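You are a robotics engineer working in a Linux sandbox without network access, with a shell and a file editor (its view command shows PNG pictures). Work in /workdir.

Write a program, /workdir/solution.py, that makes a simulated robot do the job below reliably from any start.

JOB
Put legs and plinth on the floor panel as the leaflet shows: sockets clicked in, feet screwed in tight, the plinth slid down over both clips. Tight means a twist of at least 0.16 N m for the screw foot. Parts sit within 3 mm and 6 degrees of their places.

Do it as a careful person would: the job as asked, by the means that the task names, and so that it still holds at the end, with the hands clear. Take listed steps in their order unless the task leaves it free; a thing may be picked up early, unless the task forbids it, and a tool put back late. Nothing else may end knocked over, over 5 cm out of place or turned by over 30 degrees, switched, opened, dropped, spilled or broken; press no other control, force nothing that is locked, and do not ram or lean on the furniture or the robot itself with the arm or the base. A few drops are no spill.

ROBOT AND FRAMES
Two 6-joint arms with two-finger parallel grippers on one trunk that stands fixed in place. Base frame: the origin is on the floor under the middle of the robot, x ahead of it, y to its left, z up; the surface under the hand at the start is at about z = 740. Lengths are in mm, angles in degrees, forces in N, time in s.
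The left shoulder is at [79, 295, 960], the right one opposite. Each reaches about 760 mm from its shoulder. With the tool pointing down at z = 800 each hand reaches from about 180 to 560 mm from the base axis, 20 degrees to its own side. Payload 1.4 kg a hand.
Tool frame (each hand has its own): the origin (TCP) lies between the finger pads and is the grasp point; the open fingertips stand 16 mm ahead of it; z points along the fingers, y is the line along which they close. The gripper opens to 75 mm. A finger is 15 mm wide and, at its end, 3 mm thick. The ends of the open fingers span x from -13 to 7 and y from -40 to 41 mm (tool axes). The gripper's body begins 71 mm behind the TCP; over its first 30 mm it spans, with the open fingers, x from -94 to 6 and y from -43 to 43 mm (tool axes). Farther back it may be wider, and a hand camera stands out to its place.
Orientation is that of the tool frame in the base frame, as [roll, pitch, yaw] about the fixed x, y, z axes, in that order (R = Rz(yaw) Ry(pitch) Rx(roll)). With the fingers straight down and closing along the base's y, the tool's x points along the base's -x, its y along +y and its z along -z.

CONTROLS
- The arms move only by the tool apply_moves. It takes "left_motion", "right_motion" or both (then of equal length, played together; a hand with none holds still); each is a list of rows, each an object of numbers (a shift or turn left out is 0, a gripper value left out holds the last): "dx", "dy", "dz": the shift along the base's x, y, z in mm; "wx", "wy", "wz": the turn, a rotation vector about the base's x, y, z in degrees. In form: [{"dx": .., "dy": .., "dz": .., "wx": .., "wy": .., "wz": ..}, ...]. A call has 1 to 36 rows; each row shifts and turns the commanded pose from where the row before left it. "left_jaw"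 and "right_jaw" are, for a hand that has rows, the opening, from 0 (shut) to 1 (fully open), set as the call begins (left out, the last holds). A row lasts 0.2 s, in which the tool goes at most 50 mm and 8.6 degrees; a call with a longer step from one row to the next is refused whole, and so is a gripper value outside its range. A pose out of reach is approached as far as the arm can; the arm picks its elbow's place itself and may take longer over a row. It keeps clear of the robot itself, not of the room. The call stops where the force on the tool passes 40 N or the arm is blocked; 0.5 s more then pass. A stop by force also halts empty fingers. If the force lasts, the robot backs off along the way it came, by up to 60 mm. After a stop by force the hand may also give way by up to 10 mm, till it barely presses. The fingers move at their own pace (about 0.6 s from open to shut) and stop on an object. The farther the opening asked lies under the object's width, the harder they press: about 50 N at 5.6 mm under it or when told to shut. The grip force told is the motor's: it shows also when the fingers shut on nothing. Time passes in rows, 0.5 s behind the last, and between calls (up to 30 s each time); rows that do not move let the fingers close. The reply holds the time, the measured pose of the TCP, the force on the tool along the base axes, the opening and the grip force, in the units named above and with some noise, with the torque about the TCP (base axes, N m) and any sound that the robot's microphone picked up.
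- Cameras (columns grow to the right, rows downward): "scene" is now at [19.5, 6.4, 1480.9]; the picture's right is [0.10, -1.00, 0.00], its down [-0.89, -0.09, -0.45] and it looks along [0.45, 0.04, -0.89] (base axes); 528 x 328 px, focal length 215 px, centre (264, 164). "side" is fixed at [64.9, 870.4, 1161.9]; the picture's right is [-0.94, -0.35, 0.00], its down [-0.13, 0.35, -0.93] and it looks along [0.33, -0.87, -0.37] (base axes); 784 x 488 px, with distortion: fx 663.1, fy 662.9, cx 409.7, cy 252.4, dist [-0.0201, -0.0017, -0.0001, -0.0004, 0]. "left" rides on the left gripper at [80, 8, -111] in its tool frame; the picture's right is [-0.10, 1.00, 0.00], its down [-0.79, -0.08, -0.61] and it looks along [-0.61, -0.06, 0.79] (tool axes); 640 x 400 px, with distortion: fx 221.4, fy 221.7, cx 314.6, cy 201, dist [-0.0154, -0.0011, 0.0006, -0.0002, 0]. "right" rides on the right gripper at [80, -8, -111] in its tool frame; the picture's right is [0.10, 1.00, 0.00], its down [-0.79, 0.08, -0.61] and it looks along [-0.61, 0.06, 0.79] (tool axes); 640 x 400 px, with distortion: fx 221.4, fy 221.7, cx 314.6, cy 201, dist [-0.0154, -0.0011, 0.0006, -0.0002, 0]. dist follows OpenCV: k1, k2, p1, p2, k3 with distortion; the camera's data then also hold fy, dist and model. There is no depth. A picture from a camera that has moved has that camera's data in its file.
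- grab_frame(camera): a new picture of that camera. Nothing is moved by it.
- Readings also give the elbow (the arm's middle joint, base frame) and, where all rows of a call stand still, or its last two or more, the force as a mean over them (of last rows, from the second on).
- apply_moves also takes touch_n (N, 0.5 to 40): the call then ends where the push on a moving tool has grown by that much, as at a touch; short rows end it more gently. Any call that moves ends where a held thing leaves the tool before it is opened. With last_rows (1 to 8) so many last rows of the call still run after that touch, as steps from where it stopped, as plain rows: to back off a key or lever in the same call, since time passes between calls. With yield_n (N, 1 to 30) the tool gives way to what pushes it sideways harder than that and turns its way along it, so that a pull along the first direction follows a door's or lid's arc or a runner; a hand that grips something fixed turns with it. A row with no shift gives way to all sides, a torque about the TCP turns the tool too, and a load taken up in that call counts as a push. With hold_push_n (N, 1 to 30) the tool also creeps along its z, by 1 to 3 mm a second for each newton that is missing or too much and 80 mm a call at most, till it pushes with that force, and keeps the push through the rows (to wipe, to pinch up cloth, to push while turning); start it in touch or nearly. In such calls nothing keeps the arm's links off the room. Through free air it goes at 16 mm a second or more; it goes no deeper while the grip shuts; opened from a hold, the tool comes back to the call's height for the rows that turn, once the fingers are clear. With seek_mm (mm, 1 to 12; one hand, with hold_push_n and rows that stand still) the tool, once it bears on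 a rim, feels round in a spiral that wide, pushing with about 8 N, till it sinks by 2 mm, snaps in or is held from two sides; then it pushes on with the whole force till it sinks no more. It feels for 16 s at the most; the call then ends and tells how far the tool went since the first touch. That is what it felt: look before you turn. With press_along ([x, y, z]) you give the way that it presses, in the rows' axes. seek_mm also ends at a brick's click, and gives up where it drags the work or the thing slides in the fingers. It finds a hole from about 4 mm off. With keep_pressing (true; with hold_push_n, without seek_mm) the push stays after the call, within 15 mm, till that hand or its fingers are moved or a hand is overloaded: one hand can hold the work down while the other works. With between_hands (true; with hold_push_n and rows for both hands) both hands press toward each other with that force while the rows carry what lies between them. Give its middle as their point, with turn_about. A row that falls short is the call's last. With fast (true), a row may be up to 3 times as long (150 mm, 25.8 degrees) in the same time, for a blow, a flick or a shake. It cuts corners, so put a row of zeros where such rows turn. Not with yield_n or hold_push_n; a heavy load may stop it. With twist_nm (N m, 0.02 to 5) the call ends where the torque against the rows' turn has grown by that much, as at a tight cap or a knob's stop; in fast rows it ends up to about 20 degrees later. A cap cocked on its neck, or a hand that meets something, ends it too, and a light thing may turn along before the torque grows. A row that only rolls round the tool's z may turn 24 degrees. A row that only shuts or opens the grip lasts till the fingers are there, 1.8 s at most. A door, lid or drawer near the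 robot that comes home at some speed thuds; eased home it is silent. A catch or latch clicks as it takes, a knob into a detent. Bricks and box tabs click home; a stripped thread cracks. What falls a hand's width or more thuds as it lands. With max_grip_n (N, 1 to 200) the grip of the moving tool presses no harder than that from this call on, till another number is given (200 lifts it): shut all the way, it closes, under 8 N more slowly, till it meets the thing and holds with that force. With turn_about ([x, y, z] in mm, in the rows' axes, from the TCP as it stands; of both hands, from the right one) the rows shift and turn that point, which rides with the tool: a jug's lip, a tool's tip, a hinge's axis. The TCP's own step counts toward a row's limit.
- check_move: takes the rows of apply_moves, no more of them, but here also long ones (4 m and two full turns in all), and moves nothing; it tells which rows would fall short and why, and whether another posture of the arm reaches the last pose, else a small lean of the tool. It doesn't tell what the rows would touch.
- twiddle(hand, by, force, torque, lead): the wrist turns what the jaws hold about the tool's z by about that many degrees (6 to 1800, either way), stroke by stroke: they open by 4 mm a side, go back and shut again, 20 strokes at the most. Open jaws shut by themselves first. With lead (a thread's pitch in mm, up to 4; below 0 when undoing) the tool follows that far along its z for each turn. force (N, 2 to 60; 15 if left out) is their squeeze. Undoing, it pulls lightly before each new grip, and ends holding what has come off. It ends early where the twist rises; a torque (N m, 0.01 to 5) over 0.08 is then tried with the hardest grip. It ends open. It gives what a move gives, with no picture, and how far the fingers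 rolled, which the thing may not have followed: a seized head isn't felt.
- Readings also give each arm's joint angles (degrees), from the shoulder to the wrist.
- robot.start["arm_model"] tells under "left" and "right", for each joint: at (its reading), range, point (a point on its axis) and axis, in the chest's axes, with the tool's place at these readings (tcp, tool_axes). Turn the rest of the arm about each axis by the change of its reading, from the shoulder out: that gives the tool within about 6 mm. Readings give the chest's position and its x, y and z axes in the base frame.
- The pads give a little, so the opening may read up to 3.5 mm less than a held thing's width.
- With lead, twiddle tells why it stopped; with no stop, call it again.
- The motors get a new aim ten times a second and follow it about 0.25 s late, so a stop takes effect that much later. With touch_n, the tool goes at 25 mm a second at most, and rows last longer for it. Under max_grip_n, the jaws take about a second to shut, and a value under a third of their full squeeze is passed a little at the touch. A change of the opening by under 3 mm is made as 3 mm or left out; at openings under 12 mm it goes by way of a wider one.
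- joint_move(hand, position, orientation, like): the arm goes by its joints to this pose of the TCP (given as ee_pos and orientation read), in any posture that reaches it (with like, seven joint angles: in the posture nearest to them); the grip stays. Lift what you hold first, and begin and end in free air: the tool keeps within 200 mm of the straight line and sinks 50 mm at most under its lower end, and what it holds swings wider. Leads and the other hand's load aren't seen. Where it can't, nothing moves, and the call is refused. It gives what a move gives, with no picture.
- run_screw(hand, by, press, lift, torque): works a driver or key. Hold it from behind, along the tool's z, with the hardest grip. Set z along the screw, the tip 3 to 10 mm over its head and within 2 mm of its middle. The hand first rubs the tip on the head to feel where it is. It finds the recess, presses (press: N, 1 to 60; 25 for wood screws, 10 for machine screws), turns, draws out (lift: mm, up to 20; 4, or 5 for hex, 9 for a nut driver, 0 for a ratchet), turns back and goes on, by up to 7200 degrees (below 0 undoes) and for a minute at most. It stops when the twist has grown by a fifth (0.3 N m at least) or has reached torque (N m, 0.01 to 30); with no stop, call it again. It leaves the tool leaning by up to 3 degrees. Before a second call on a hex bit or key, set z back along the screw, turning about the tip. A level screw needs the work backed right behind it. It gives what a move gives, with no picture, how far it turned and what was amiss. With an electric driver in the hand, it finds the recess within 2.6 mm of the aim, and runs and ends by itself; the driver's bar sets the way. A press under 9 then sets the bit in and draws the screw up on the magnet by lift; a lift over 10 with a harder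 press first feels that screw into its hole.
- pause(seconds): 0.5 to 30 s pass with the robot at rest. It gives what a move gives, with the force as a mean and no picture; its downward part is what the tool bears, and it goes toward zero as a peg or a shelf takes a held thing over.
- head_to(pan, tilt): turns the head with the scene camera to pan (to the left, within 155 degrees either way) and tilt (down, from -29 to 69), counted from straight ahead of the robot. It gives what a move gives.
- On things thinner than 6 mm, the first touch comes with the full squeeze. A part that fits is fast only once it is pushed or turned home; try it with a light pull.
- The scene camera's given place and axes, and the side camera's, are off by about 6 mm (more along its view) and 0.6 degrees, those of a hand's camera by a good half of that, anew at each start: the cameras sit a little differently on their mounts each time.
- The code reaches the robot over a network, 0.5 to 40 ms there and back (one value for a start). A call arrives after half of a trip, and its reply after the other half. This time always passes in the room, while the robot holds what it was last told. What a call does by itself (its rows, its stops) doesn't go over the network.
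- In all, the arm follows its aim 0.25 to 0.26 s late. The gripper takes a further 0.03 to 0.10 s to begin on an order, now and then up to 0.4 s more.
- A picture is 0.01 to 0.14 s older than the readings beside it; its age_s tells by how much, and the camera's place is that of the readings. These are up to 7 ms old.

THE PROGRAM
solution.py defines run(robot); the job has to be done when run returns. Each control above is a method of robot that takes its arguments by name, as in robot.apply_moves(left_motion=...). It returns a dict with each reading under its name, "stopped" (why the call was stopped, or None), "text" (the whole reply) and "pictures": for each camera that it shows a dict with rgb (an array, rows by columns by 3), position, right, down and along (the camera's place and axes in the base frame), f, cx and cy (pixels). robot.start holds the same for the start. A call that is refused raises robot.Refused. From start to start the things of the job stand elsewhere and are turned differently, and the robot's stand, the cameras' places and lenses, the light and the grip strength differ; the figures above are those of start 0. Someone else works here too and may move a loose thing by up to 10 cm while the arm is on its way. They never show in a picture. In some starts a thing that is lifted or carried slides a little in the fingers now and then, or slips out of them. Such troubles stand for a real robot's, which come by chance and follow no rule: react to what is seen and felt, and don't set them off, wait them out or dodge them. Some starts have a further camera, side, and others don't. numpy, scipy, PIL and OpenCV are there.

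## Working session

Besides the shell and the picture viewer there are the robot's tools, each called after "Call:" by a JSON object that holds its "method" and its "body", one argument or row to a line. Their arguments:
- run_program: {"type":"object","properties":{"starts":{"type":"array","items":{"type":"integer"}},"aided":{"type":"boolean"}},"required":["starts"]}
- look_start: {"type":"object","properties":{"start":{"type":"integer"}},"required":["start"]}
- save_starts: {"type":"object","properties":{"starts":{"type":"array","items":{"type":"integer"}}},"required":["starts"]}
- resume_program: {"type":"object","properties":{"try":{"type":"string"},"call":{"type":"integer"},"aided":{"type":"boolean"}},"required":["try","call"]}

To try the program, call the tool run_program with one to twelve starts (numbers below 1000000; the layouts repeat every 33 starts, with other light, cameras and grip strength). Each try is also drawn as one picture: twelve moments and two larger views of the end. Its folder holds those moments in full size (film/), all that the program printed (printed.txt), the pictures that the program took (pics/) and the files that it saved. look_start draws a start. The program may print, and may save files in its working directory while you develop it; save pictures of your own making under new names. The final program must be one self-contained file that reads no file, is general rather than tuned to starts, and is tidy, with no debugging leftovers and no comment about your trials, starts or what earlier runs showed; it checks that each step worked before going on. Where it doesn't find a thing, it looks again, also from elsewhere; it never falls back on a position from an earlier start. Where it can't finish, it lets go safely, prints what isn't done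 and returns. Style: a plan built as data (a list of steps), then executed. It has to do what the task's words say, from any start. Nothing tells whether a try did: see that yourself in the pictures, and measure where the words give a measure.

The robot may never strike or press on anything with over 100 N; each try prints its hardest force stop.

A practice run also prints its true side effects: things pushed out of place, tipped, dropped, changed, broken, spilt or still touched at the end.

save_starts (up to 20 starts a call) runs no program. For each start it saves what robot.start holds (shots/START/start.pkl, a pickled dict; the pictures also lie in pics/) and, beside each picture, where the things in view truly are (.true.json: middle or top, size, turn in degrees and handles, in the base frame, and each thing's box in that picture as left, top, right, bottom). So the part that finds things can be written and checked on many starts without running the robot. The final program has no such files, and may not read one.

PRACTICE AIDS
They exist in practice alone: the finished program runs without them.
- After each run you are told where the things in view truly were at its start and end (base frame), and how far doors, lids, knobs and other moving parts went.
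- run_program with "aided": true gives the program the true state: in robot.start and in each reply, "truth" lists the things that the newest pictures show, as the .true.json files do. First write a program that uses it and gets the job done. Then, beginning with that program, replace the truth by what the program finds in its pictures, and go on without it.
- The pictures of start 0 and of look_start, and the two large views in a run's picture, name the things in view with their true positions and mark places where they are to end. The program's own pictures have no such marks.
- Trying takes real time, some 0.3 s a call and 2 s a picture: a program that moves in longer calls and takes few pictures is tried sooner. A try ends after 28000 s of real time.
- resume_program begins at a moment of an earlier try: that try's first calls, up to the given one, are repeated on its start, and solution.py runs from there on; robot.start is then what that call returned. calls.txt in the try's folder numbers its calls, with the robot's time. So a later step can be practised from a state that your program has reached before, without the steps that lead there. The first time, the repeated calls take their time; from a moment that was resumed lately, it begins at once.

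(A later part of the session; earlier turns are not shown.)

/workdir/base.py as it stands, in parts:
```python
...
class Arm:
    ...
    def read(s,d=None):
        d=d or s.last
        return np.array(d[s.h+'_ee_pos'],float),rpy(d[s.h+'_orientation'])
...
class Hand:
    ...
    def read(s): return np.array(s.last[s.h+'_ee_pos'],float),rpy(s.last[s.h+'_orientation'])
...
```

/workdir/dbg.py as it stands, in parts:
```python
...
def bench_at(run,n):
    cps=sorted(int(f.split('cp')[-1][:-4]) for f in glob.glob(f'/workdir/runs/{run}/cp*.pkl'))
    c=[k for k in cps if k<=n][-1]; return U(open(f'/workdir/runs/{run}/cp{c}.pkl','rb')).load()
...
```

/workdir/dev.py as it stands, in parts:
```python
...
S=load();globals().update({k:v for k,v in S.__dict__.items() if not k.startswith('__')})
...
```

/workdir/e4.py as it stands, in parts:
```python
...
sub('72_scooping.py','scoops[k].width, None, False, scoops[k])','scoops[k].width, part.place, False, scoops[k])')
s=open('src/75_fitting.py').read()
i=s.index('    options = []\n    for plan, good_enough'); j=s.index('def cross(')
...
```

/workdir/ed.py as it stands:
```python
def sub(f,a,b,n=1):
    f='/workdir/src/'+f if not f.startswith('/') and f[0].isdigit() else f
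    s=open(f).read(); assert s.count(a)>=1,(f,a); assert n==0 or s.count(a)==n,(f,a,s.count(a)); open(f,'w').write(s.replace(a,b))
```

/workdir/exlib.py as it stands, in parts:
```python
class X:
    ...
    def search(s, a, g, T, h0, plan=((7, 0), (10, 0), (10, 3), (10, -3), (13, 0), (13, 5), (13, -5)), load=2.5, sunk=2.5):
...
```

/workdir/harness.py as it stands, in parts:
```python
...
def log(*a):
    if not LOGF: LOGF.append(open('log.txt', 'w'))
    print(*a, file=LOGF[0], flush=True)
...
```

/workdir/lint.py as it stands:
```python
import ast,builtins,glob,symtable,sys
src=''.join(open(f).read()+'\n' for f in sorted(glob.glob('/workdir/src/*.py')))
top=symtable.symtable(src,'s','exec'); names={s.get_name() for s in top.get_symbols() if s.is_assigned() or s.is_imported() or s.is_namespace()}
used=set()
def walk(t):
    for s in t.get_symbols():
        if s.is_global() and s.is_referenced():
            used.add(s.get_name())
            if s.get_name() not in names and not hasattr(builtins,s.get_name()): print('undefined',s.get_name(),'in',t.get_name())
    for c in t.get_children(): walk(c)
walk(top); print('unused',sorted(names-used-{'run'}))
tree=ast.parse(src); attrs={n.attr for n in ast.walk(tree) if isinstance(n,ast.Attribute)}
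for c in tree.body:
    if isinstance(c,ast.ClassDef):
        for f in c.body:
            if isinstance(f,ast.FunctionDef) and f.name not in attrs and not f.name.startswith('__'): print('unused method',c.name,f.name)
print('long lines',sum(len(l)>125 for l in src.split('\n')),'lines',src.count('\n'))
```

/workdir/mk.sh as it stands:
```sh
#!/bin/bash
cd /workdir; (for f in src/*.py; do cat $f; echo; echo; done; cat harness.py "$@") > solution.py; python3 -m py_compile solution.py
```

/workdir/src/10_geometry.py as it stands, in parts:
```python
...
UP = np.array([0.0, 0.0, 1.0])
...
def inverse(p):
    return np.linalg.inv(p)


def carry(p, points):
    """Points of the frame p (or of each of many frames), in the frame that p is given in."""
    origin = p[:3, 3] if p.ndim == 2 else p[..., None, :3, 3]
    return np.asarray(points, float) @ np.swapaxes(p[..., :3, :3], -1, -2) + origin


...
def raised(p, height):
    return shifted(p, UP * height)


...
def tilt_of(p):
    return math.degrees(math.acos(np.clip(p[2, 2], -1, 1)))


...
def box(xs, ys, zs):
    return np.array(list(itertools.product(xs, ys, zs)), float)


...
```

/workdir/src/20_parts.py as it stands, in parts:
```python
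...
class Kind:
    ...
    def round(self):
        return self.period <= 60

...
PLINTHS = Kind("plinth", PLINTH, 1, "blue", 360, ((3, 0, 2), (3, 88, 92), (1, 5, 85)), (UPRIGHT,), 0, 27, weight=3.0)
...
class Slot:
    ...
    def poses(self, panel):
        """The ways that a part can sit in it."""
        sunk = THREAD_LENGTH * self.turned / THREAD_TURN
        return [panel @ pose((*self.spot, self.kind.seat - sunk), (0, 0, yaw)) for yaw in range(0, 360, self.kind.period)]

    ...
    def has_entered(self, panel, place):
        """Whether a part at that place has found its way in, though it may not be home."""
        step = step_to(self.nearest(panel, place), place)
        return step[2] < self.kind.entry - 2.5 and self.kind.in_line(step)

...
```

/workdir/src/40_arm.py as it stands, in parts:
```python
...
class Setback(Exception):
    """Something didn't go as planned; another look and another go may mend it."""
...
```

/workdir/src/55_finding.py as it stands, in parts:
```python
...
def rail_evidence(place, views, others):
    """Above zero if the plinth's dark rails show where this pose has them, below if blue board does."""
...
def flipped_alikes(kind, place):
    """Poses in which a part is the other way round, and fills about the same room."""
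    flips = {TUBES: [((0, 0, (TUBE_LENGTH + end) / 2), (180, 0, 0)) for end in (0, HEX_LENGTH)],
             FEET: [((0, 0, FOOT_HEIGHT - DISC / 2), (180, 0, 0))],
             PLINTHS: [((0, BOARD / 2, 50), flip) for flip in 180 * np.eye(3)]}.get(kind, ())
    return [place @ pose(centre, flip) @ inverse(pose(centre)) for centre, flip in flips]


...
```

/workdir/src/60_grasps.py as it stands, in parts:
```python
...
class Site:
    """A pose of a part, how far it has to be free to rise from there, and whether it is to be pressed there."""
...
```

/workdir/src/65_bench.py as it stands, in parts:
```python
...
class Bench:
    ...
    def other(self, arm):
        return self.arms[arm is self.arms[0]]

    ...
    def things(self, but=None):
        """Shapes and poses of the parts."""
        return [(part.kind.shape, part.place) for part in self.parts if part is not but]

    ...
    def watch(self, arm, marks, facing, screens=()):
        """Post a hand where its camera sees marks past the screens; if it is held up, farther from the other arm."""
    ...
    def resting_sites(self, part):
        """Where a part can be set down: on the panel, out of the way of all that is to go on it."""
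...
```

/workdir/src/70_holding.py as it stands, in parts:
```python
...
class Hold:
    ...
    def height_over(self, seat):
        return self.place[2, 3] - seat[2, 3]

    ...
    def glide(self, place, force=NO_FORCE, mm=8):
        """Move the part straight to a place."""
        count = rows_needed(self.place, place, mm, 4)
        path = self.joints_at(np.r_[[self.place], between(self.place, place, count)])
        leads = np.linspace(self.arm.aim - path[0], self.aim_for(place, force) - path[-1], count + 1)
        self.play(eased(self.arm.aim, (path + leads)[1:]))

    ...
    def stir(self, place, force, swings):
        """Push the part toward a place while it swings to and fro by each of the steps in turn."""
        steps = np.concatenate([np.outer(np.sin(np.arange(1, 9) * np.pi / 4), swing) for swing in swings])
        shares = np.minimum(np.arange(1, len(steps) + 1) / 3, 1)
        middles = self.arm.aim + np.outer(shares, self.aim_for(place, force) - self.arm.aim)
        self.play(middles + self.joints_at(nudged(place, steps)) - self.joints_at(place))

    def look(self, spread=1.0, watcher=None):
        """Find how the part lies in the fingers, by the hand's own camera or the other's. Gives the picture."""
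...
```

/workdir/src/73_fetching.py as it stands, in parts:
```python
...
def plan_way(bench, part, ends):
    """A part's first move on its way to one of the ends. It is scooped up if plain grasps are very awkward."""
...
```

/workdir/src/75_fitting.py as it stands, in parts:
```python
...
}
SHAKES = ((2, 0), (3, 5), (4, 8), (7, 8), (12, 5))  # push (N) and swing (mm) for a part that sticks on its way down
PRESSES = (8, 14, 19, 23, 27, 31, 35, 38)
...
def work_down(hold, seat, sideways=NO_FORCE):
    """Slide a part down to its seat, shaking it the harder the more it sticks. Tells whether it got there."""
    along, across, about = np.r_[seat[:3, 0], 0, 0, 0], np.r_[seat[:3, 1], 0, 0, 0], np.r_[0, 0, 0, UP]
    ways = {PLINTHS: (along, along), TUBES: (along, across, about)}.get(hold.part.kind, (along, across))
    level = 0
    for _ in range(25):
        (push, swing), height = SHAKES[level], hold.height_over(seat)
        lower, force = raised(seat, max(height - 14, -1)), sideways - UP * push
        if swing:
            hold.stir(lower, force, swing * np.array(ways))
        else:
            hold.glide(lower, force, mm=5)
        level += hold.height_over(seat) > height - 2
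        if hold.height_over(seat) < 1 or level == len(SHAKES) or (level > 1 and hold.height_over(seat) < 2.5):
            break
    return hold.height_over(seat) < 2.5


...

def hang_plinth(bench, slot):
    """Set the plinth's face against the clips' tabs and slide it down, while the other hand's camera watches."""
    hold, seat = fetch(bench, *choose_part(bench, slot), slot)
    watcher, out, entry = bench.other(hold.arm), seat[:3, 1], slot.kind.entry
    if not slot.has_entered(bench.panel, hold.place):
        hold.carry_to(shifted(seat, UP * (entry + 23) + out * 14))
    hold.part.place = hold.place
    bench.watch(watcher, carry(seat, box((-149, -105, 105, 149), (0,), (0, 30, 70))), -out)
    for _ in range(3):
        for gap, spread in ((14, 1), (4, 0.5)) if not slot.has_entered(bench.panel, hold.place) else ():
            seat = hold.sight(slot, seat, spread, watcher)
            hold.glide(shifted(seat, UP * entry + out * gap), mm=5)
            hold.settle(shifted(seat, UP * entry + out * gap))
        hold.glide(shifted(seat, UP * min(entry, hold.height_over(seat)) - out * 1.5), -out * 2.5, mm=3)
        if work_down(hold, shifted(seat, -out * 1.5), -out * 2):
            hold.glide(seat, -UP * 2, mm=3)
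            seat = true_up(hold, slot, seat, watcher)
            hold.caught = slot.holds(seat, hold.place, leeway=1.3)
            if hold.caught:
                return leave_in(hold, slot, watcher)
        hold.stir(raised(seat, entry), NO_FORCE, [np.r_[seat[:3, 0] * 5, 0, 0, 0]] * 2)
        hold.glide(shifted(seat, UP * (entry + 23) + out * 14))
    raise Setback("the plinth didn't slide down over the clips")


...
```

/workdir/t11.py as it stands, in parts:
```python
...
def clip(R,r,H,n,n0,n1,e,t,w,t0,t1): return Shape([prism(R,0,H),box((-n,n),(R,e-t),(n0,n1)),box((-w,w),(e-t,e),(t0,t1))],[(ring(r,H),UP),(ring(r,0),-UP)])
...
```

```bash
cd /workdir && cat src/70_holding.py src/73_fetching.py src/80_plan.py; cat dbg.py
```

```text
# ---------------------------------------------------------------- holding a part

NO_FORCE = np.zeros(3)


class Hold:
    """A part in a hand. inside is its pose in the tool's frame; caught, it is in its place and can't be carried off."""

    def __init__(self, bench, part, move):
        self.bench, self.arm, self.part, self.width = bench, move.arm, part, move.width
        self.source, inside = part.place, inverse(self.arm.tool) @ part.place
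        self.inside = shifted(inside, (0, -(inside @ move.grasp)[1, 3], 0))
        self.trim, self.caught = np.zeros(6), False

    @property
    def place(self):
        return self.arm.tool @ self.inside

    @property
    def firm(self):
        return -5.5 < self.arm.opening - self.width < 4

    def height_over(self, seat):
        return self.place[2, 3] - seat[2, 3]

    def joints_at(self, places):
        return self.arm.build.joints(places @ inverse(self.inside))

    def aim_for(self, place, force=NO_FORCE):
        """The aim that brings the part to a place, bears its weight and has it push with a force."""
        kind, joints = self.part.kind, self.joints_at(place)
        return joints + self.trim + self.arm.build.strain(joints, carry(place, kind.middle), force + UP * kind.weight)

    def check_grip(self):
        if not self.firm:
            raise Setback(f"the {self.part.kind.name} has slipped from the fingers")

    def play(self, path, **options):
        self.arm.play(path, **options)
        self.check_grip()

    def carry_to(self, place):
        self.trim = np.zeros(6)
        load = carry(self.inside, self.part.kind.shape.points[::5])
        follow(self.arm, route(self.arm, self.aim_for(place), self.bench.obstacles(self.part), self.width, load))
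        self.check_grip()

    def glide(self, place, force=NO_FORCE, mm=8):
        """Move the part straight to a place."""
        count = rows_needed(self.place, place, mm, 4)
        path = self.joints_at(np.r_[[self.place], between(self.place, place, count)])
        leads = np.linspace(self.arm.aim - path[0], self.aim_for(place, force) - path[-1], count + 1)
        self.play(eased(self.arm.aim, (path + leads)[1:]))

    def settle(self, place):
        self.arm.settle(place @ inverse(self.inside), tries=2)
        self.trim = self.trim + self.arm.aim - self.aim_for(place)

    def steer(self, place):
        """Lean later aims against the way in which the part has drifted off a place."""
        miss = np.clip(step_to(self.place, place) * (1, 1, 0, 0, 0, 0), -4, 4)
        self.trim = self.trim + self.joints_at(nudged(self.place, 0.7 * miss)) - self.joints_at(self.place)

    def stir(self, place, force, swings):
        """Push the part toward a place while it swings to and fro by each of the steps in turn."""
        steps = np.concatenate([np.outer(np.sin(np.arange(1, 9) * np.pi / 4), swing) for swing in swings])
        shares = np.minimum(np.arange(1, len(steps) + 1) / 3, 1)
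        middles = self.arm.aim + np.outer(shares, self.aim_for(place, force) - self.arm.aim)
        self.play(middles + self.joints_at(nudged(place, steps)) - self.joints_at(place))

    def look(self, spread=1.0, watcher=None):
        """Find how the part lies in the fingers, by the hand's own camera or the other's. Gives the picture."""
        kind, view = self.part.kind, (watcher or self.arm).look()
        if watcher:
            self.play([self.arm.aim])
            view.covers.append((hand_shape(round(self.width)), self.arm.tool))
        tool, place = self.arm.tool, self.place
        lever = place[:3, 3] - carry(tool, (0, 0, 8))
        slack = np.array((3, 3, 3, 1, 2, 1) if kind is PLINTHS else (3, 1.5, 3, 2, 7, 6))
        others = self.bench.things(self.part)

        def fitted(guess, width, tries):
            return locate_part(kind, guess, [view], doubt(width * slack, tool, lever), others, tries)

        fit = fitted(place, spread, int(15 + 20 * spread))
        if kind is PLINTHS and not watcher and spread <= 1:  # seen end on, from very near: only a clear fit counts
            self.inside = inverse(tool) @ fit.place if fit.support > 0.6 and fit.seen > 30 else self.inside
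            return view
        rivals = [fitted(raised(fit.place, -slide), 0.7, 3) for slide in (6, 12, 18, 24)]
        if spread >= 1:
            rivals += [fitted(guess, 0.7, 3) for guess in turned_alikes(kind, fit.place, [view], others)]
        if kind is FEET:
            rivals += [fitted(guess, 0.7, 3) for guess in flipped_alikes(kind, fit.place)]
        if fit.support < 0.45:
            rivals += [fitted(place, 3, 75), *(fitted(raised(place, -slide), 1, 15) for slide in (10, 20))]
        fit = likeliest(kind, [fit, *(rival for rival in rivals if rival.support > 0.42)], [view], others, 0.05)
        if fit.support < 0.3:
            raise Setback(f"the {kind.name} can't be made out in the fingers")
        self.inside = inverse(tool) @ fit.place
        return view

    def sight(self, slot, seat, spread=1.0, watcher=None):
        """Measure the part and the panel in one picture. Gives the seat as it is seen there."""
        view = self.look(spread, watcher)
        self.part.place = self.place
        return slot.nearest(self.bench.measure_panel(view), seat)

    def let_go(self, lift=PICK_LIFT):
        arm = self.arm
        arm.relax()
        self.part.place = self.place
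        arm.set_fingers(opening_for(self.width))
        self.bench.hold = None
        if self.part.kind is PLINTHS:  # it topples at a touch
            arm.line(arm.aimed @ pose((0, 0, -15)), 5)
        withdraw(arm, lift)


def withdraw(arm, lift=PICK_LIFT):
    """Take open fingers up and away from what is between them."""
    tool = arm.aimed
    path = arm.build.joints(np.r_[between(tool, raised(tool, lift), math.ceil(lift / 12)), [hover_of(tool, lift)]])
    reachable = list(itertools.takewhile(lambda joints: joint_room(joints) > 0, path))
    arm.play(eased(arm.aim, reachable or [arm.aim]))


def come_over(bench, part, move, replan):
    """Bring a hand over a part and look at it, till the grasp that suits what is seen is at hand."""
    for _ in range(4):
        arm, tool = move.arm, part.place @ move.grasp
        bench.park(bench.other(arm))
        bench.go(arm, arm.build.joints(hover_of(tool, PICK_LIFT)), opening_for(move.width))
        if not bench.confirm(part, [arm.look()]):
            raise Setback(f"the {part.kind.name} isn't where it was")
        seen = part.place @ move.grasp
        cost = crowding(arm, seen[None], np.array([move.width]), PICK_LIFT, bench.obstacles(part))[0]
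        if np.abs(step_to(tool, seen)).max() < 6 and np.isfinite(cost):
            return move
        move = replan()
        if move is None:
            break
    raise Setback(f"no sure grasp on the {part.kind.name} was found")


def come_down(bench, arm, tool):
    """Lower open fingers to a tool pose from over it."""
    arm.line(raised(tool, PICK_LIFT))
    arm.line(raised(tool, 2), 10)
    arm.settle(tool)
    miss = arm.tool[:3, 3] - tool[:3, 3]
    if np.hypot(*miss[:2]) > 4 or miss[2] > 4:
        tips = carry(arm.tool, np.concatenate(both_fingers(np.array([[1, 1.5, 16]]), arm.opening)))
        bench.bumps += [(BUMP, pose(tip)) for tip in tips if tip[2] < TRAY_CLUTTER_Z + 5]
        withdraw(arm)
        raise Setback("something is in the fingers' way")


def take(bench, part, move):
    """Come down on a part from over it, and grip it."""
    arm = move.arm
    come_down(bench, arm, part.place @ move.grasp)
    tool = arm.tool
    arm.set_fingers(0, max_grip_n=200)
    hold = Hold(bench, part, move)
    if not hold.firm or arm.distance_to(tool) > 7:
        arm.set_fingers(opening_for(move.width))
        withdraw(arm)
        raise Setback(f"the {part.kind.name} wasn't gripped as meant")
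    bench.hold = hold
    return hold


def lift_off(hold, spread=1.0):
    heights = [PICK_LIFT, PICK_LIFT + TABLE_Z - lowest(hold.part.kind, hold.place),
               *(slot.kind.entry + 15 for slot in hold.bench.entered_by(hold.part))]
    hold.glide(raised(hold.place, max(heights)), mm=10)
    hold.look(spread)
    hold.part.place = hold.place


def set_down(hold, place):
    """Stand the part at a place, let go, and see how it has come to rest."""
    hold.carry_to(raised(place, PICK_LIFT))
    with contextlib.suppress(Setback):
        hold.look(0.5)
    hold.glide(raised(place, 8))
    hold.settle(raised(place, 8))
    hold.glide(raised(place, -1), -UP * 2, mm=4)
    if hold.height_over(place) > 4:
        hold.glide(raised(place, -1), -UP * 6, mm=4)
    hold.let_go()
    if not hold.bench.confirm(hold.part, [hold.arm.look()], spread=2):
        raise Setback(f"the {hold.part.kind.name} didn't stay where it was set down")
# ---------------------------------------------------------------- fetching a part


def plan_way(bench, part, ends):
    """A part's first move on its way to one of the ends. It is scooped up if plain grasps are very awkward."""
    moves = [bench.plan_move(part, ends)]
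    if moves[0] is None or moves[0].cost > 5 * REGRASP_COST:
        moves.append(plan_scoop(bench, part, part.place))
    if not any(moves):
        bench.bumps.clear()
    return min(filter(None, moves), key=lambda move: move.cost, default=None)


def fetch(bench, part, move, ends, slot=None):
    """Take a part, changing the grasp on the way as needed. Gives the hold and the end that it suits."""
    for _ in range(4):
        if move is None:
            break
        move = come_over(bench, part, move, lambda: plan_way(bench, part, ends))
        hold = (scoop_up if move.scoop else take)(bench, part, move)
        if move.last and slot and slot.has_entered(bench.panel, part.place):
            return hold, move.goal
        lift_off(hold, 2 if move.scoop else 1)
        move = bench.plan_move(part, ends) or move
        if move.scoop:
            break
        if move.last:
            return hold, move.goal
        set_down(hold, move.goal)
        move = plan_way(bench, part, ends)
    raise Setback(f"no way was found to bring the {part.kind.name} to its place")


def put_aside(bench, part, ends=None):
    """Move a loose part to where it is out of the way."""
    ends = ends or bench.resting_sites(part)
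    set_down(*fetch(bench, part, plan_way(bench, part, ends), ends))


def sites_under(bench, part):
    """Where a lying plinth can stand on the patch of table that it covers."""
    ridge = carry(part.place, (0, BOARD / 2, 50 - np.clip(250 * part.place[2, 2], -25, 25)))
    middle = pose((*ridge[:2], TABLE_Z), (0, 0, heading(part.place[:, 0])))
    return [Site(middle @ yawed(yaw) @ pose((0, -BOARD / 2, 0))) for yaw in (0, 180)]
# ---------------------------------------------------------------- the plan

MOST_SETBACKS, MOST_SETBACKS_A_STEP = 24, 7


@dataclass
class Step:
    name: str
    done: Callable[[], bool]
    do: Callable[[], None]
    setbacks: int = 0


def free_hands(bench):
    """Let go of what is held: where it is if it is caught there or has gone, else where it can stand."""
    hold = bench.hold
    if hold is None:
        return
    with contextlib.suppress(Stopped):
        hold.arm.relax()
    hold.part.place = hold.place
    bench.park(bench.other(hold.arm))
    if hold.caught or not hold.firm:
        return hold.let_go()
    withdraw(hold.arm, 20)
    hold.part.place = hold.place
    move = bench.plan_move(hold.part, bench.resting_sites(hold.part), regrasp=False)
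    set_down(hold, move.goal if move else hold.source)


def take_stock(bench):
    free_hands(bench)
    bench.survey()


def steps_for(bench, slot):
    def out_of_reach():
        lying = [part for part in bench.loose if part.kind is PLINTHS and part.place[2, 1] > 0.9]
        return [part for part in lying if lowest(PLINTHS, part.place) < TRAY_Z and not plan_scoop(bench, part, part.place)]

    steps = [
        Step(f"make room for {slot.name}", lambda: slot.part or not bench.in_the_way(slot),
             lambda: put_aside(bench, bench.in_the_way(slot)[0])),
        Step(f"put in {slot.name}", lambda: slot.part,
             lambda: (hang_plinth if slot.kind is PLINTHS else put_in)(bench, slot)),
    ]
    if slot.kind is PLINTHS:
        steps.insert(0, Step("push the plinth round", lambda: not out_of_reach(), lambda: shove(bench, out_of_reach()[0])))
    if slot.kind is FEET:
        steps.append(Step(f"screw {slot.name} tight", lambda: slot.fast, lambda: tighten(bench, slot)))
    return steps


def preparing_steps(bench):
    """A plinth that lies rails up can only be had by its rails. It is stood up while the empty panel gives room."""
    def plinths(test):
        begun = any(slot.part for slot in bench.slots)
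        return [part for part in bench.loose if part.kind is PLINTHS and test(part) and not begun]

    def rails_up():
        return plinths(lambda part: part.place[2, 1] < -0.8)

    def on_panel():
        return plinths(lambda part: bench.over_panel(part, 20))

    table = [site for part in rails_up() for site in sites_under(bench, part)]
    return [
        Step("stand the plinth up", lambda: not rails_up(), lambda: put_aside(bench, rails_up()[0])),
        Step("take the plinth off the panel", lambda: not on_panel(), lambda: put_aside(bench, on_panel()[0], table)),
    ] if table else []


def assembly_steps(bench):
    """The leaflet's steps: sockets (the nearest first), tubes, clips, plinth, feet."""
    first, *sockets = sorted(bench.slots[:SOCKETS.count], key=lambda slot: slot.poses(bench.panel)[0][0, 3])
    return [
        *preparing_steps(bench),
        *steps_for(bench, first),
        Step("draw the panel within reach", lambda: bench.panel[0, 3] < PANEL_WITHIN or all(s.part for s in sockets),
             lambda: draw_panel_near(bench, first)),
        *(step for slot in sockets + bench.slots[SOCKETS.count:] for step in steps_for(bench, slot)),
        Step("look the work over", lambda: bench.inspected, bench.inspect),
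    ]


def execute(bench, plan):
    """Do the first step that isn't done, again and again. Tells whether all have got done."""
    for _ in range(3 * len(plan) + 3 * MOST_SETBACKS):
        step = next((step for step in plan if not step.done()), None)
        if step is None:
            return True
        if step.setbacks >= MOST_SETBACKS_A_STEP or bench.setbacks >= MOST_SETBACKS:
            break
        try:
            step.do()
        except Exception as trouble:
            print(f"{step.name}: {trouble}")
            step.setbacks, bench.setbacks = step.setbacks + 1, bench.setbacks + 1
            bench.surveyed = isinstance(trouble, Flaw)
    return False


def stand_clear(bench):
    for action in (free_hands, free_hands, lambda _: bench.hold and bench.hold.let_go(),
                   *(functools.partial(Bench.park, arm=arm, wary=True) for arm in bench.arms * 2)):
            action(bench)


def run(robot):
    bench = Bench(robot)
    plan = [Step("find the panel and the parts", lambda: bench.surveyed, lambda: take_stock(bench))]
    if execute(bench, plan):
        plan += assembly_steps(bench)
        execute(bench, plan)
    stand_clear(bench)
    undone = [slot.name for slot in bench.slots if not slot.done]
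    print(f"Not done: {', '.join(undone)}." if undone else "All parts are in place.")
import sys,os,glob,pickle,json
sys.path.insert(0,'/workdir')
import dev
from dev import *
import types
sys.modules.setdefault('solution',S)
class U(pickle.Unpickler):
    def persistent_load(s,n): return None if n=='robot' else getattr(S,n)
    def find_class(s,m,n): return getattr(S,n) if hasattr(S,n) and not m.startswith('numpy') else super().find_class(m,n)
def rundir(start,run='*'): return sorted(glob.glob(f'/workdir/runs/{run}_start{start}'))[-1].split('/')[-1]
def bench_at(run,n):
    cps=sorted(int(f.split('cp')[-1][:-4]) for f in glob.glob(f'/workdir/runs/{run}/cp*.pkl'))
    c=[k for k in cps if k<=n][-1]; return U(open(f'/workdir/runs/{run}/cp{c}.pkl','rb')).load()
def views(run,bench,lo=0,hi=10**9):
    st=pickle.load(open(f'/workdir/runs/{run}/views.pkl','rb')); N=[n for n,c in piclist(run) if c in('left','right')]
    N=N[len(N)-len(st['views']):]; V={}
    for (h,n,q,o),k in zip(st['views'],N):
        if lo<=n<=hi:
            v=View(picture(run,k,h)); v.joints,v.opening,v.arm,v.n,v.k=q,o,bench.arms[h=='right'],n,k; V[n]=v.arm.place_camera(v)
    return V
def full(v,items,others=(),scale=1.5,gamma=.7):
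    im=(255*(v.image[...,::-1]/255)**gamma).clip(0,255).astype(np.uint8); im=cv2.resize(im,None,fx=scale,fy=scale,interpolation=cv2.INTER_CUBIC)
    for s,T in items:
        for p in v.project(carry(T,s.points[v.open_edges(s,T,[o for o in others if o[1] is not T])])): cv2.circle(im,tuple(np.round((p+.5)*scale-.5).astype(int)),1,(0,0,255),-1)
    return np.ascontiguousarray(im[::-1,::-1])
```

```bash
cd /workdir && cat src/60_grasps.py src/40_arm.py; cat ed.py lq.sh sb.sh
```

```text
# ---------------------------------------------------------------- choosing grasps

PICK_LIFT = 35
REGRASP_COST = 6.0


@dataclass(eq=False)
class Grasps:
    """Tool poses in a part's frame, the part's width between the fingers, and what speaks against each."""

    tools: np.ndarray
    widths: np.ndarray
    costs: np.ndarray


@dataclass
class Site:
    """A pose of a part, how far it has to be free to rise from there, and whether it is to be pressed there."""

    place: np.ndarray
    lift: float = PICK_LIFT
    pressed: bool = False


def opening_for(width):
    return min(FULL_OPENING, width + 20)


def grasps_at(point, width, ahead, yaws, pitches, cost=0.0, corner=0):
    """Grasps that have a point that far ahead of the TCP; leaning, they rise by the fingertip's corner."""
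    return [(pose(point + UP * corner * abs(math.sin(math.radians(pitch)))) @ pointing(yaw, pitch) @ pose((0, 0, -ahead)),
             width, cost + min(abs(pitch - 5), 75) / 30) for yaw in yaws for pitch in pitches]


def tab_cost(tool):
    """What speaks against a grasp on a clip's ring: a finger that would brush the tab, or a tab out of sight."""
    tips = np.concatenate([hand_points(opening)[0] for opening in (42, 52, 62)])
    if CLIP_TAB.distance(carry(tool, tips)).min() < 4:
        return np.inf
    hidden = hand_shape(42).hides(carry(inverse(tool), CLIP_TAB.corners), CAMERA, 1)
    hidden |= TUBE.hides(CLIP_TAB.corners + UP * 20, carry(tool, CAMERA) + UP * 20, 1)
    return 2.5 * hidden.mean()


@functools.cache
def grasps_on(kind):
    leans, all_round = range(-30, 71, 5), range(0, 360, 15)
    if kind is SOCKETS:
        entries = grasps_at(UP * (PLATE + 3), 38, 16, range(30, 360, 60), leans, corner=6)
        entries += grasps_at(UP * 18, 38, 10, range(30, 360, 60), range(-90, 121, 10), cost=3)
    elif kind is TUBES:
        entries = grasps_at(UP * 66, 33, 6, all_round, range(-170, 181, 10))
        entries += grasps_at(UP * 36, 33, 6, all_round, range(-165, 181, 15), cost=1)
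        entries += grasps_at(UP * 82, 33, 11, all_round, range(40, 71, 5), cost=3)
        entries += grasps_at(UP * 26, 33, 11, all_round, range(110, 141, 5), cost=3)
    elif kind is CLIPS:
        leans = [*range(-30, 40, 5), *range(40, 53, 2), 55, 60, 65]
        entries = [(tool, width, cost + tab_cost(tool))
                   for tool, width, cost in grasps_at(UP * 3, 42, 16, range(0, 360, 10), leans, corner=5)]
        entries += grasps_at(np.array([0, 8, 3]), 58, 16, (0, 180), leans, cost=3, corner=5)
    elif kind is FEET:
        entries = grasps_at(UP * (FOOT_HEIGHT - DISC), 54, 16, all_round, leans, corner=5)
        entries += grasps_at(UP * (FOOT_HEIGHT - DISC / 2), 54, 8, all_round, range(-165, 181, 15), cost=3)
        entries += grasps_at(UP * 12, 23, 10, all_round, range(120, 241, 5), cost=3)
    else:
        entries = [entry for x in range(-60, 61, 20) for entry in
                   grasps_at(np.array([x, BOARD / 2, 80]), BOARD, 0, (0, 180), range(-40, 61, 5), cost=abs(x) / 12)]
        entries += [entry for x in (-105, 105) for yaw, sign in ((90, 1), (270, -1)) for entry in
                    grasps_at(np.array([x, -4.5, 36]), 29, 16, (yaw,), sign * np.arange(40, 91, 5), cost=4)]
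    tools, widths, costs = map(np.array, zip(*entries))
    free = np.isfinite(costs)
    for width in np.unique(widths):
        for opening in (width + 7, opening_for(width)):
            tips, rest = (gaps(carry(tools, points), [(kind.shape, pose())]) for points in hand_points(round(opening)))
            free &= (widths != width) | ((tips > 0) & (rest > 2))
    return Grasps(tools[free], widths[free], costs[free])


def hover_of(tools, lift):
    return raised(tools, lift) @ pose((0, 0, -30))


def approach_joints(arm, tools, lift):
    return [arm.build.joints(t) for t in (tools, raised(tools, lift), hover_of(tools, lift))]


def lag_under(arm, joints, point, force):
    """How far the tool trails its aim as it presses down on a point."""
    aim = joints + arm.build.strain(joints, point, -UP * force)
    refused = 4 * max(0, -joint_room(aim))
    refused += 3 * max(0, 10 - BASE_PLATE.distance(carry(read_pose(arm.side, aim), CAMERA_STALK)).min())
    return np.linalg.norm(arm.build.tool(aim)[:3, 3] - arm.build.tool(joints)[:3, 3]) + refused


def reach_costs(arm, tools, site):
    """How awkward it is for the arm to come down to each of these tool poses (inf: it can't)."""
    costs = np.full(len(tools), np.inf)
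    distance = np.hypot(tools[:, 0, 3] - 60, tools[:, 1, 3] - 300 * arm.side)
    some = (tools[:, 2, 2] < 0.1) & (np.abs(tools[:, 2, 1]) < 0.88) & (distance < 780)
    stages = approach_joints(arm, tools[some], site.lift)
    joints, room = stages[0], np.min([joint_room(joints) for joints in stages], axis=0)
    awkward = ((joints[:, 4] - 90) / 60) ** 2 + (joints[:, 5] / 110) ** 2 + 12 / np.maximum(room, 1)
    awkward += np.maximum(50 - joints[:, 2], 0) / 15 + np.maximum(distance[some] - 430, 0) / 60
    awkward += np.maximum(45 - ROBOT_BODY.distance(carry(read_pose(arm.side, joints), CAMERA)), 0) / 2
    for k in np.flatnonzero((room > 4) & site.pressed):
        awkward[k] += (lag_under(arm, joints[k], site.place[:3, 3], 30) / 95) ** 4
    costs[some] = np.where(room > 4, awkward, np.inf)
    return costs


def crowding(arm, tools, widths, lift, obstacles):
    """What the nearness of other things adds to the cost of each tool pose (inf: the hand would touch)."""
    costs = np.zeros(len(tools))
    for width in np.unique(widths):
        some = widths == width
        stages = approach_joints(arm, tools[some], lift)
        tips, rest = np.min([clearance(arm, stages[0], width, obstacles),
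                             *(clearance(arm, joints, opening_for(width), obstacles) for joints in stages)], axis=0)
        costs[some] = np.where((tips > 0.5) & (rest > 1), 6 / np.maximum(tips + 2, 1) + 25 / np.maximum(rest, 1), np.inf)
    return costs


@dataclass
class Move:
    """The first hop of a part's way: who takes it how, and where to. last: that is where it is to end."""

    cost: float
    arm: Arm
    grasp: np.ndarray
    width: float
    goal: np.ndarray
    last: bool
    scoop: "Scoop" = None


def cheapest_chain(costs, own, ends):
    """Hops (site, grasp, site) from site 0 to one of the sites 1 to ends, by a table of site and grasp costs."""
    reached, chains = np.r_[0, np.full(len(costs) - 1, np.inf)], [[]] * len(costs)
    best = np.inf, []
    for hop in range(3):
        leaving = reached[:, None] + costs
        origins = leaving.argmin(0)
        arriving = leaving.min(0) + own + REGRASP_COST * (hop > 0) + costs
        chains = [chains[origins[grasp]] + [(origins[grasp], grasp, site)] for site, grasp in enumerate(arriving.argmin(1))]
        reached = arriving.min(1)
        end = 1 + reached[1:ends + 1].argmin()
        if reached[end] < best[0]:
            best = reached[end], chains[end]
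        reached[:ends + 1] = np.inf
    return best


def best_move(arms, grasps, sites, ends, obstacles, holder=None):
    """The sites are: where the part is, then so many ends, then where it may be set down between.

    holder: the arm that has the part in the last of the grasps already."""
    size, hope = len(grasps.costs), 1.5  # hope: the crowding that is assumed till it has been worked out
    own = np.tile(grasps.costs, 2)
    costs = hope + np.array([np.concatenate([reach_costs(arm, site.place @ grasps.tools, site) for arm in arms])
                             for site in sites], np.float32)
    known = ~np.isfinite(costs)
    if holder:
        costs[0], known[0] = np.inf, True
        costs[0, (arms.index(holder) + 1) * size - 1] = 0
    for _ in range(400):
        total, chain = cheapest_chain(costs, own, ends)
        if not chain:
            return None
        if all(known[a, grasp] and known[b, grasp] for a, grasp, b in chain):
            _, grasp, site = chain[0]
            return Move(total, arms[grasp // size], grasps.tools[grasp % size], grasps.widths[grasp % size],
                        sites[site].place, site <= ends)
        for a, grasp, b in chain:
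            first = grasp // size * size
            for site in (a, b):
                ranks = np.where(known[site], np.inf, costs[a] + costs[b] + own)[first:first + size]
                some = np.argsort(ranks)[:min(np.isfinite(ranks).sum(), 150 if site == 0 else 30)]
                costs[site, first + some] += crowding(arms[grasp // size], sites[site].place @ grasps.tools[some],
                                                      grasps.widths[some], sites[site].lift, obstacles) - hope
                known[site, first + some] = True
    return None
# ---------------------------------------------------------------- moving an arm

FULL_OPENING = 75.0
MOST_SAG = 14  # a tool that is farther off its goal is held back by something
ROW_KEYS = ("dx", "dy", "dz", "wx", "wy", "wz")


class Setback(Exception):
    """Something didn't go as planned; another look and another go may mend it."""


class Flaw(Setback):
    """A part is seen to sit wrongly; all else is as it was."""


class Stopped(Setback):
    """The robot ended a move early."""


def rows_needed(a, b, mm, degrees):
    step = step_to(a, b)
    return max(1, math.ceil(np.linalg.norm(step[:3]) / mm), math.ceil(np.linalg.norm(step[3:]) / degrees))


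def between(a, b, count):
    """Poses on the straight way from a (left out) to b."""
    return nudged(a, np.outer(np.arange(1, count + 1) / count, step_to(a, b)))


def eased(start, path):
    """The path with a gentle start and end, and a moment at rest."""
    path = np.r_[[start], path]
    count = len(path) - 1
    times = [0.3, *np.arange(0.9, count - 0.9), count - 0.55, count - 0.15, count, count]
    return np.array([np.interp(times, range(count + 1), column) for column in path.T]).T


class Arm:
    """One arm. joints is where it has got to, aim where it was last told to go."""

    def __init__(self, robot, name, side):
        self.robot, self.name, self.side, self.sounds = robot, name, side, []
        self.note(robot.start)
        stated_camera = View(robot.start["pictures"][name]).stated
        self.build = Build(side, inverse(read_pose(side, self.joints)) @ stated_camera)
        self.aim, self.astray = self.joints, False  # astray: since a stop, the aim is only roughly known
        self.white = None  # the panel's colour in its camera

    def note(self, reply):
        def value(key):
            return np.array(reply[f"{self.name}_{key}"], float)

        axes = Rotation.from_euler("xyz", value("orientation"), True).as_matrix()
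        self.joints = read_joints(self.side, pose(value("ee_pos"), axes))
        self.opening, self.force, self.torque = float(value("opening")), value("force"), value("torque")
        self.sounds += [reply["heard"]] if reply.get("heard") else []
        self.reply = reply

    @property
    def tool(self):
        return self.build.tool(self.joints)

    @property
    def aimed(self):
        return self.build.tool(self.aim)

    def distance_to(self, tool):
        return np.linalg.norm(tool[:3, 3] - self.tool[:3, 3])

    def play(self, path, opening=None, **options):
        """Send the aim through a list of joint readings, one to a row."""
        if joint_room(np.array(path)).min() < -12:
            raise Setback(f"the {self.name} arm can't reach that far")
        if opening is not None:
            options[f"{self.name}_jaw"] = float(np.clip(opening / FULL_OPENING, 0, 1))
        for first in range(0, len(path), 36):
            piece = within_limits(np.array(path[first:first + 36]))
            poses = read_pose(self.side, np.r_[[self.aim], piece])
            rows = []
            for a, b in zip(poses, poses[1:]):
                count = rows_needed(a, b, *np.multiply((48, 8.3), 3 if options.get("fast") else 1))
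                rows += [dict(zip(ROW_KEYS, (step_to(a, b) / count).round(4).tolist()))] * count
            for start in range(0, len(rows), 36):
                self.note(self.robot.apply_moves(**{f"{self.name}_motion": rows[start:start + 36]}, **options))
                if self.reply["stopped"] or "out of reach" in self.reply["text"]:
                    lead = self.build.strain(self.joints, self.tool[:3, 3], -self.force, -self.torque)
                    self.aim, self.astray = self.joints + lead * (np.linalg.norm(self.force) > 5), True
                    raise Stopped(f"the {self.name} arm was stopped: {self.reply['stopped'] or 'out of reach'}")
            self.aim = piece[-1]

    def renew_aim(self):
        """In free air, give the robot the aim as a pose, not as a step."""
        tool = read_pose(self.side, self.aim)
        angles = Rotation.from_matrix(tool[:3, :3]).as_euler("xyz", True)
        with contextlib.suppress(self.robot.Refused):
            self.note(self.robot.joint_move(hand=self.name, position=tool[:3, 3].tolist(), orientation=angles.tolist(),
                                            like=np.insert(self.aim, 2, 0).tolist()))
            self.astray = bool(self.reply["stopped"])

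    def straight(self, goal, mm=25, degrees=6):
        """The path on which the aim goes straight to a tool pose."""
        return self.build.joints(between(self.aimed, goal, rows_needed(self.aimed, goal, mm, degrees)))

    def line(self, goal, mm=25, degrees=6, **options):
        self.play(eased(self.aim, self.straight(goal, mm, degrees)), **options)

    def settle(self, goal, tolerance=1.0, tries=3):
        """In free air, take out what sag and friction have left between the tool and its goal."""
        for _ in range(tries):
            if not tolerance < np.linalg.norm(step_to(self.tool, goal) * (1, 1, 0.5, 1, 1, 1)) < MOST_SAG:
                break
            self.play([self.aim + self.build.joints(goal) - self.joints])

    def relax(self):
        """Take all push off the tool."""
        self.play(np.linspace(self.aim, self.joints, 2 + int(np.abs(self.aim - self.joints).max() / 2.5))[1:])
        self.play([self.joints])

    def set_fingers(self, opening, **options):
        self.play([self.aim], opening, **options)

    def look(self):
        view = View(self.robot.grab_frame(camera=self.name)["pictures"][self.name])
        view.joints = read_joints(self.side, view.stated @ inverse(self.build.stated_mount))
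        view.arm, view.opening = self, self.opening
        self.joints = view.joints
        return self.place_camera(view)

    def place_camera(self, view):
        view.camera = self.build.camera(view.joints)
        view.tool = self.build.tool(view.joints)
        view.covers = [(hand_shape(round(view.opening)), view.tool)]
        return view
def sub(f,a,b,n=1):
    f='/workdir/src/'+f if not f.startswith('/') and f[0].isdigit() else f
    s=open(f).read(); assert s.count(a)>=1,(f,a); assert n==0 or s.count(a)==n,(f,a,s.count(a)); open(f,'w').write(s.replace(a,b))
#!/bin/bash
# lq.sh START RUN FROMCALL TOCALL : compact log without survey confirms
./lg.sh $1 $2 | python3 -c "
import sys,re
a,b=int(sys.argv[1]),int(sys.argv[2]); n=0; sv=False
for l in sys.stdin:
    m=re.search(r'#(\d+)',l)
    if m: n=int(m.group(1))
    if l.startswith('=='): sv='find the panel' in l
    if a<=n<=b and not re.match(r' [a-z]+<',l) and not (sv and l.startswith('confirm') and 'True' in l[:20]) and not (l.startswith('sits') and 'True' in l[:18]):
        l=re.sub(r'( P?\d\.\d\d/\d+\[[^\]]*\])+',lambda m:' '+' '.join(x.split('[')[0] for x in m.group(0).replace('] ',']|').strip().split('|')[:4]),l.rstrip())
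        print(l[:190])
" $3 $4
#!/bin/bash
# sb.sh START RUN [N] [PATTERN]: the N lines before each setback
./lg.sh $1 $2 | grep -v "^ *[a-z]*<" | grep -B${3:-8} "SETBACK.*${4}" | cut -c1-${W:-210}
```

```bash
cd /workdir && cat z4.py; python3 z4.py 2>&1 | tail -40
```

```text
import glob,re,collections
for d in sorted(glob.glob('runs/04[2-9]_start*')+glob.glob('runs/05*_start*')):
    try: L=open(d+'/log.txt').read().split('\n')
    except: continue
    st=[];name=''
    for l in L:
        l=l.strip()
        if l.startswith('=='): name=l[3:].split('#')[0]; st=[]
        if l.startswith('sight'): st=[]
        m=re.match(r'stir #\d+ (\d+) e\[(.*?)\] F\[(.*?)\]',l)
        if m: e=m.group(2).split(); f=m.group(3).split(); st.append(f'({float(e[0]):.0f},{float(e[1]):.0f},{float(e[2]):.0f}|{float(f[0]):.0f},{float(f[1]):.0f},{float(f[2]):.0f})')
        if l.startswith('work_down') and (len(st)>3 or 'False' in l): print(d[5:],name,l.split()[2],''.join(st))
042_start43 put in clip 1  True (2,-0,14|-1,-1,7)(-0,-2,-12|3,2,1)(0,-2,-14|3,1,0)(1,-1,-0|2,1,5)
042_start53 put in tube 4  False (0,-3,8|0,1,6)(2,-2,8|2,2,5)(1,-2,7|2,0,10)(1,-1,6|2,-1,12)
050_start14 put in clip 1  True (3,3,13|-2,0,8)(-1,-0,-12|1,1,0)(1,0,-11|1,1,0)(3,1,0|-0,-1,4)
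050_start16 put in clip 2  True (8,2,13|-2,-2,4)(8,3,13|-2,-0,6)(8,2,12|-2,-1,10)(6,2,6|-2,-0,13)(2,2,-11|2,-0,7)
050_start4 put in clip 1  True (6,-3,8|-1,0,3)(7,-4,13|-2,2,5)(5,-3,11|-2,1,5)(5,-2,13|-1,1,4)(4,-2,12|-3,1,8)(-17,11,-27|2,1,1)
050_start53 put in clip 1  True (1,1,-4|-0,1,0)(3,4,8|-3,2,4)(3,3,-1|-2,2,1)(3,3,0|0,1,1)(3,3,2|-1,2,2)
053_start22 put in clip 2  True (1,4,13|-1,-1,6)(-4,-2,-10|0,0,-1)(-2,-3,-9|-1,-0,0)(-1,-2,-3|-2,-1,4)
053_start26 put in clip 1  True (2,-1,1|0,-1,2)(-0,-0,-7|2,-1,-0)(1,-1,-4|1,-1,1)(2,-1,-0|0,0,2)
053_start26 put in the plinth  True (-3,7,11|3,1,2)(-3,8,12|4,1,0)(-3,7,9|4,0,1)(-3,7,8|3,0,2)(-3,4,6|4,2,6)(-3,4,6|5,3,6)(-5,2,4|3,2,10)
053_start26 put in the plinth  True (-3,8,10|2,-0,2)(-3,8,10|4,0,2)(-4,5,6|4,2,5)(-4,4,6|4,2,5)(-4,3,4|4,2,10)(-5,3,3|2,2,9)
053_start27 put in clip 1  True (3,3,13|-2,-2,5)(3,2,13|-2,-2,6)(2,2,12|-3,-2,9)(2,2,14|-2,-1,10)(0,3,11|-0,-1,13)(-11,-5,-34|0,-0,4)
```

```bash
cd /workdir && cat > e1.py <<'EOF'
from ed import sub
sub('75_fitting.py', '''    level = 0
    for _ in range(25):
        (push, swing), height = SHAKES[level], hold.height_over(seat)
        lower, force = raised(seat, max(height - 14, -1)), sideways - UP * push
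        if swing:
            hold.stir(lower, force, swing * np.array(ways))
        else:
            hold.glide(lower, force, mm=5)
        level += hold.height_over(seat) > height - 2
''', '''    level, relief = 0, np.zeros(3)
    for _ in range(25):
        (push, swing), height = SHAKES[level], hold.height_over(seat)
        push = min(push, 8) if height > 20 else push  # coming free, it would hit its seat hard
        lower, force = raised(seat, max(height - 14, -1)), sideways + relief - UP * push
        if swing:
            hold.stir(lower, force, swing * np.array(ways))
        else:
            hold.glide(lower, force, mm=5)
        if hold.height_over(seat) > height - 2:
            level += 1
            relief = np.clip(relief + 0.7 * (hold.arm.force + sideways) * (1, 1, 0), -4, 4)
''')
sub('75_fitting.py', '''SHAKES = ((2, 0), (3, 5), (4, 8), (7, 8), (12, 5))  # push (N) and swing (mm) for a part that sticks on its way down''',
'''SHAKES = ((2, 0), (3, 5), (4, 8), (5, 8), (7, 8), (12, 5))  # push (N) and swing (mm) for a part that sticks''')
sub('75_fitting.py', '''def hang_plinth(bench, slot):''', '''def check_rails(hold, watcher):
    """See that the plinth's rails face the legs; once it hangs, these hide them."""
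    views, others = [hold.look(1, watcher)], hold.bench.things(hold.part)
    if rail_evidence(hold.place, views, others) < -0.03:
        places = flipped_alikes(PLINTHS, hold.place)
        place = max(places, key=lambda other: rail_evidence(other, views, others) + 0.1 * other[2, 2] - other[:3, 1] @ UP)
        hold.inside = inverse(hold.arm.tool) @ place
        raise Setback("the plinth is the wrong way round")


def hang_plinth(bench, slot):''')
sub('75_fitting.py', ''' + 0.1 * other[2, 2] - other[:3, 1] @ UP)''', ''' + 0.1 * other[2, 2])''')
sub('75_fitting.py', '''    bench.watch(watcher, carry(seat, box((-149, -105, 105, 149), (0,), (0, 30, 70))), -out)
''', '''    bench.watch(watcher, carry(seat, box((-149, -105, 105, 149), (0,), (0, 30, 70))), -out)
    if not slot.has_entered(bench.panel, hold.place):
        check_rails(hold, watcher)
''')
EOF
python3 e1.py && ./mk.sh && python3 lint.py; cat z1.py; cat dev.py | head -40
```

```text
unused []
long lines 2 lines 2615
from dbg import *
import re
for d in sorted(glob.glob('runs/05[03]*_start*')):
    run=d.split('/')[1]; L=open(d+'/log.txt').read()
    # survey
    n=int(re.search(r'survey #(\d+)',L).group(1)); b=bench_at(run,n); part=[p for p in b.loose if p.kind is S.PLINTHS][0]; oth=b.things(part)
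    vs=S.best_views(S.PLINTHS,list(views(run,b,0,n).values()),S.centre_of(part),oth)
    ev=lambda T,vs,oth: np.array([S.rail_evidence(p,vs,oth) for p in [T,*S.flipped_alikes(S.PLINTHS,T)]]).round(2)
    out=[run,'t%.0f'%S.tilt_of(part.place),ev(part.place,vs,oth)]
    k=L.rfind('== put in the plinth'); m=re.search(r'sight #(\d+).*e\[(.*?)\]',L[k:])
    if m:
        n=int(m.group(1)); b=bench_at(run,n); part=[p for p in b.loose if p.kind is S.PLINTHS][0]; oth=b.things(part)
        v=list(views(run,b,n-1,n).values())[-1]; seat=b.plinth_slot.poses(b.measure_panel(v))[0]
        T=S.nudged(seat,np.array(m.group(2).split(),float)); out+=[m.group(2).split()[2],ev(T,[v],oth)]
    print(*out)
import glob,pickle,sys,json,time,warnings
def load(upto='99'):
    g={'__name__':'sol'};import types;m=types.ModuleType('sol');sys.modules['sol']=m
    for f in sorted(glob.glob('/workdir/src/*.py')):
        if f.split('/')[-1][:2]<=upto: exec(compile(open(f).read(),f,'exec'),m.__dict__)
    return m
S=load();globals().update({k:v for k,v in S.__dict__.items() if not k.startswith('__')})
import numpy as np,cv2
np.set_printoptions(precision=2,suppress=True,linewidth=170)
from mos import mos
def draw(v,items,scale=3,pad=25,others=(),gamma=.7,size=None):
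    uv=np.concatenate([v.project(carry(T,s.points[v.open_edges(s,T,others)])) for s,T in items])
    if len(uv)==0: return np.zeros((50,50,3),np.uint8)
    a=np.maximum(uv.min(0)-pad,0).astype(int);b=(uv.max(0)+pad).astype(int)
    im=(255*(v.image[a[1]:b[1],a[0]:b[0],::-1]/255)**gamma).clip(0,255).astype(np.uint8)
    if size: scale=size/max(im.shape[:2])
    im=cv2.resize(im,None,fx=scale,fy=scale,interpolation=cv2.INTER_CUBIC)
    for p in ((uv-a+.5)*scale-.5): cv2.circle(im,(int(round(p[0])),int(round(p[1]))),1 if scale>2 else 0,(0,0,255),-1)
    return np.ascontiguousarray(im[::-1,::-1]) if v.image.shape[1]==640 else im
def picture(run,n,cam):
    d=json.load(open(f'/workdir/runs/{run}/pics/{n:03d}_{cam}.json'));d['rgb']=cv2.imread(f'/workdir/runs/{run}/pics/{n:03d}_{cam}.png')[...,::-1];return d
def load_run(run):
    import tr
    st=pickle.load(open(f'/workdir/runs/{run}/state.pkl','rb'))
    arms=[Arm.__new__(Arm),Arm.__new__(Arm)]
    for k,(a,n,s) in enumerate(zip(arms,('left','right'),(1,-1))):
        a.name,a.side=n,s;a.build=Build(s,st['mounts'][k],np.resize(np.r_[np.split(st['values'][:-3],2)[k],0,0,0,0],21))
    V=[]
    N=[n for n,c in piclist(run) if c in('left','right')]
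    if len(N)>len(st['views']): N=N[-len(st['views']):] if st['views'] else []
    for (h,_,q,o),n in zip(st['views'],N):
        v=View(picture(run,n,h));v.joints,v.opening,v.arm,v.n=q,o,arms[h=='right'],n;V.append(v.arm.place_camera(v))
    return arms,st,V
def piclist(run): return sorted((int(f.split('/')[-1].split('_')[0]),f.split('_')[-1][:-4]) for f in glob.glob(f'/workdir/runs/{run}/pics/*.png') if '/000_' not in f)
def more_views(run,arms,opening=75):
    V=[]
    for n,c in piclist(run):
        if c in('left','right'):
            a=arms[c=='right'];v=View(picture(run,n,c));v.joints=read_joints(a.side,v.stated@inverse(a.build.stated_mount));v.opening,v.arm,v.n=opening,a,n;V.append(a.place_camera(v))
    return V
```

```bash
cd /workdir && cat > z5.py <<'EOF'
from dbg import *
def br(m): return None if m is None else (round(float(m.cost),1), m.arm.name, m.width, m.last, 'goal tilt %.0f'%S.tilt_of(m.goal), m.goal[:3,3].round())
for run,n in (('053_start29',738),('053_start21',866)):
    b=bench_at(run,n); b.hold=None
    print(run,[(p.kind.name,p.place[:3,3].round(),round(S.tilt_of(p.place))) for p in b.loose])
    slot=[s for s in b.slots if not s.part][0]
    ends=[S.Site(place, slot.kind.entry+20) for place in slot.poses(b.panel)]
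    for p in b.loose:
        if p.kind is S.FEET and S.tilt_of(p.place)>100:
            t=time.time()
            for k in range(3):
                m=S.plan_way(b,p,ends); print(slot.name,br(m),round(time.time()-t))
                if m is None or m.last: break
                p.place=m.goal
# rails up plinth
for run in ('050_start4','053_start21'):
    import re
    L=open(f'runs/{run}/log.txt').read(); n=int(re.search(r'== stand the plinth up #(\d+)',L).group(1))
    b=bench_at(run,n); p=[p for p in b.loose if p.kind is S.PLINTHS][0]
    print(run, br(S.plan_way(b,p,b.resting_sites(p)))); print([l for l in L.split('\n') if 'plan_move' in l][0])
EOF
time python3 z5.py; ls runs | grep -E "start(7|16)$"
```

```text
053_start29 [('foot', array([ 368., -335.,  792.]), 179)]
025_start7
026_start16
032_start7
037_start7
038_start16
038_start7
042_start7
050_start16Traceback (most recent call last):
  File "/workdir/z5.py", line 12, in <module>
    m=S.plan_way(b,p,ends); print(slot.name,br(m),round(time.time()-t))
  File "/workdir/src/73_fetching.py", line 6, in plan_way
    moves = [bench.plan_move(part, ends)]
             ~~~~~~~~~~~~~~~^^^^^^^^^^^^
  File "/workdir/src/65_bench.py", line 318, in plan_move
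    return best_move(self.arms, grasps, sites, len(ends), self.obstacles(part), hold and hold.arm) if ends else None
           ~~~~~~~~~^^^^^^^^^^^^^^^^^^^^^^^^^^^^^^^^^^^^^^^^^^^^^^^^^^^^^^^^^^^^^^^^^^^^^^^^^^^^^^
  File "/workdir/src/60_grasps.py", line 159, in best_move
    costs = hope + np.array([np.concatenate([reach_costs(arm, site.place @ grasps.tools, site) for arm in arms])
                                             ~~~~~~~~~~~^^^^^^^^^^^^^^^^^^^^^^^^^^^^^^^^^^^^^^
  File "/workdir/src/60_grasps.py", line 104, in reach_costs
    awkward += np.maximum(45 - ROBOT_BODY.distance(carry(read_pose(arm.side, joints), CAMERA)), 0) / 2
ValueError: non-broadcastable output operand with shape (912,) doesn't match the broadcast shape (912,912)

real	0m2.645s
user	0m2.983s
sys	0m0.384s
```

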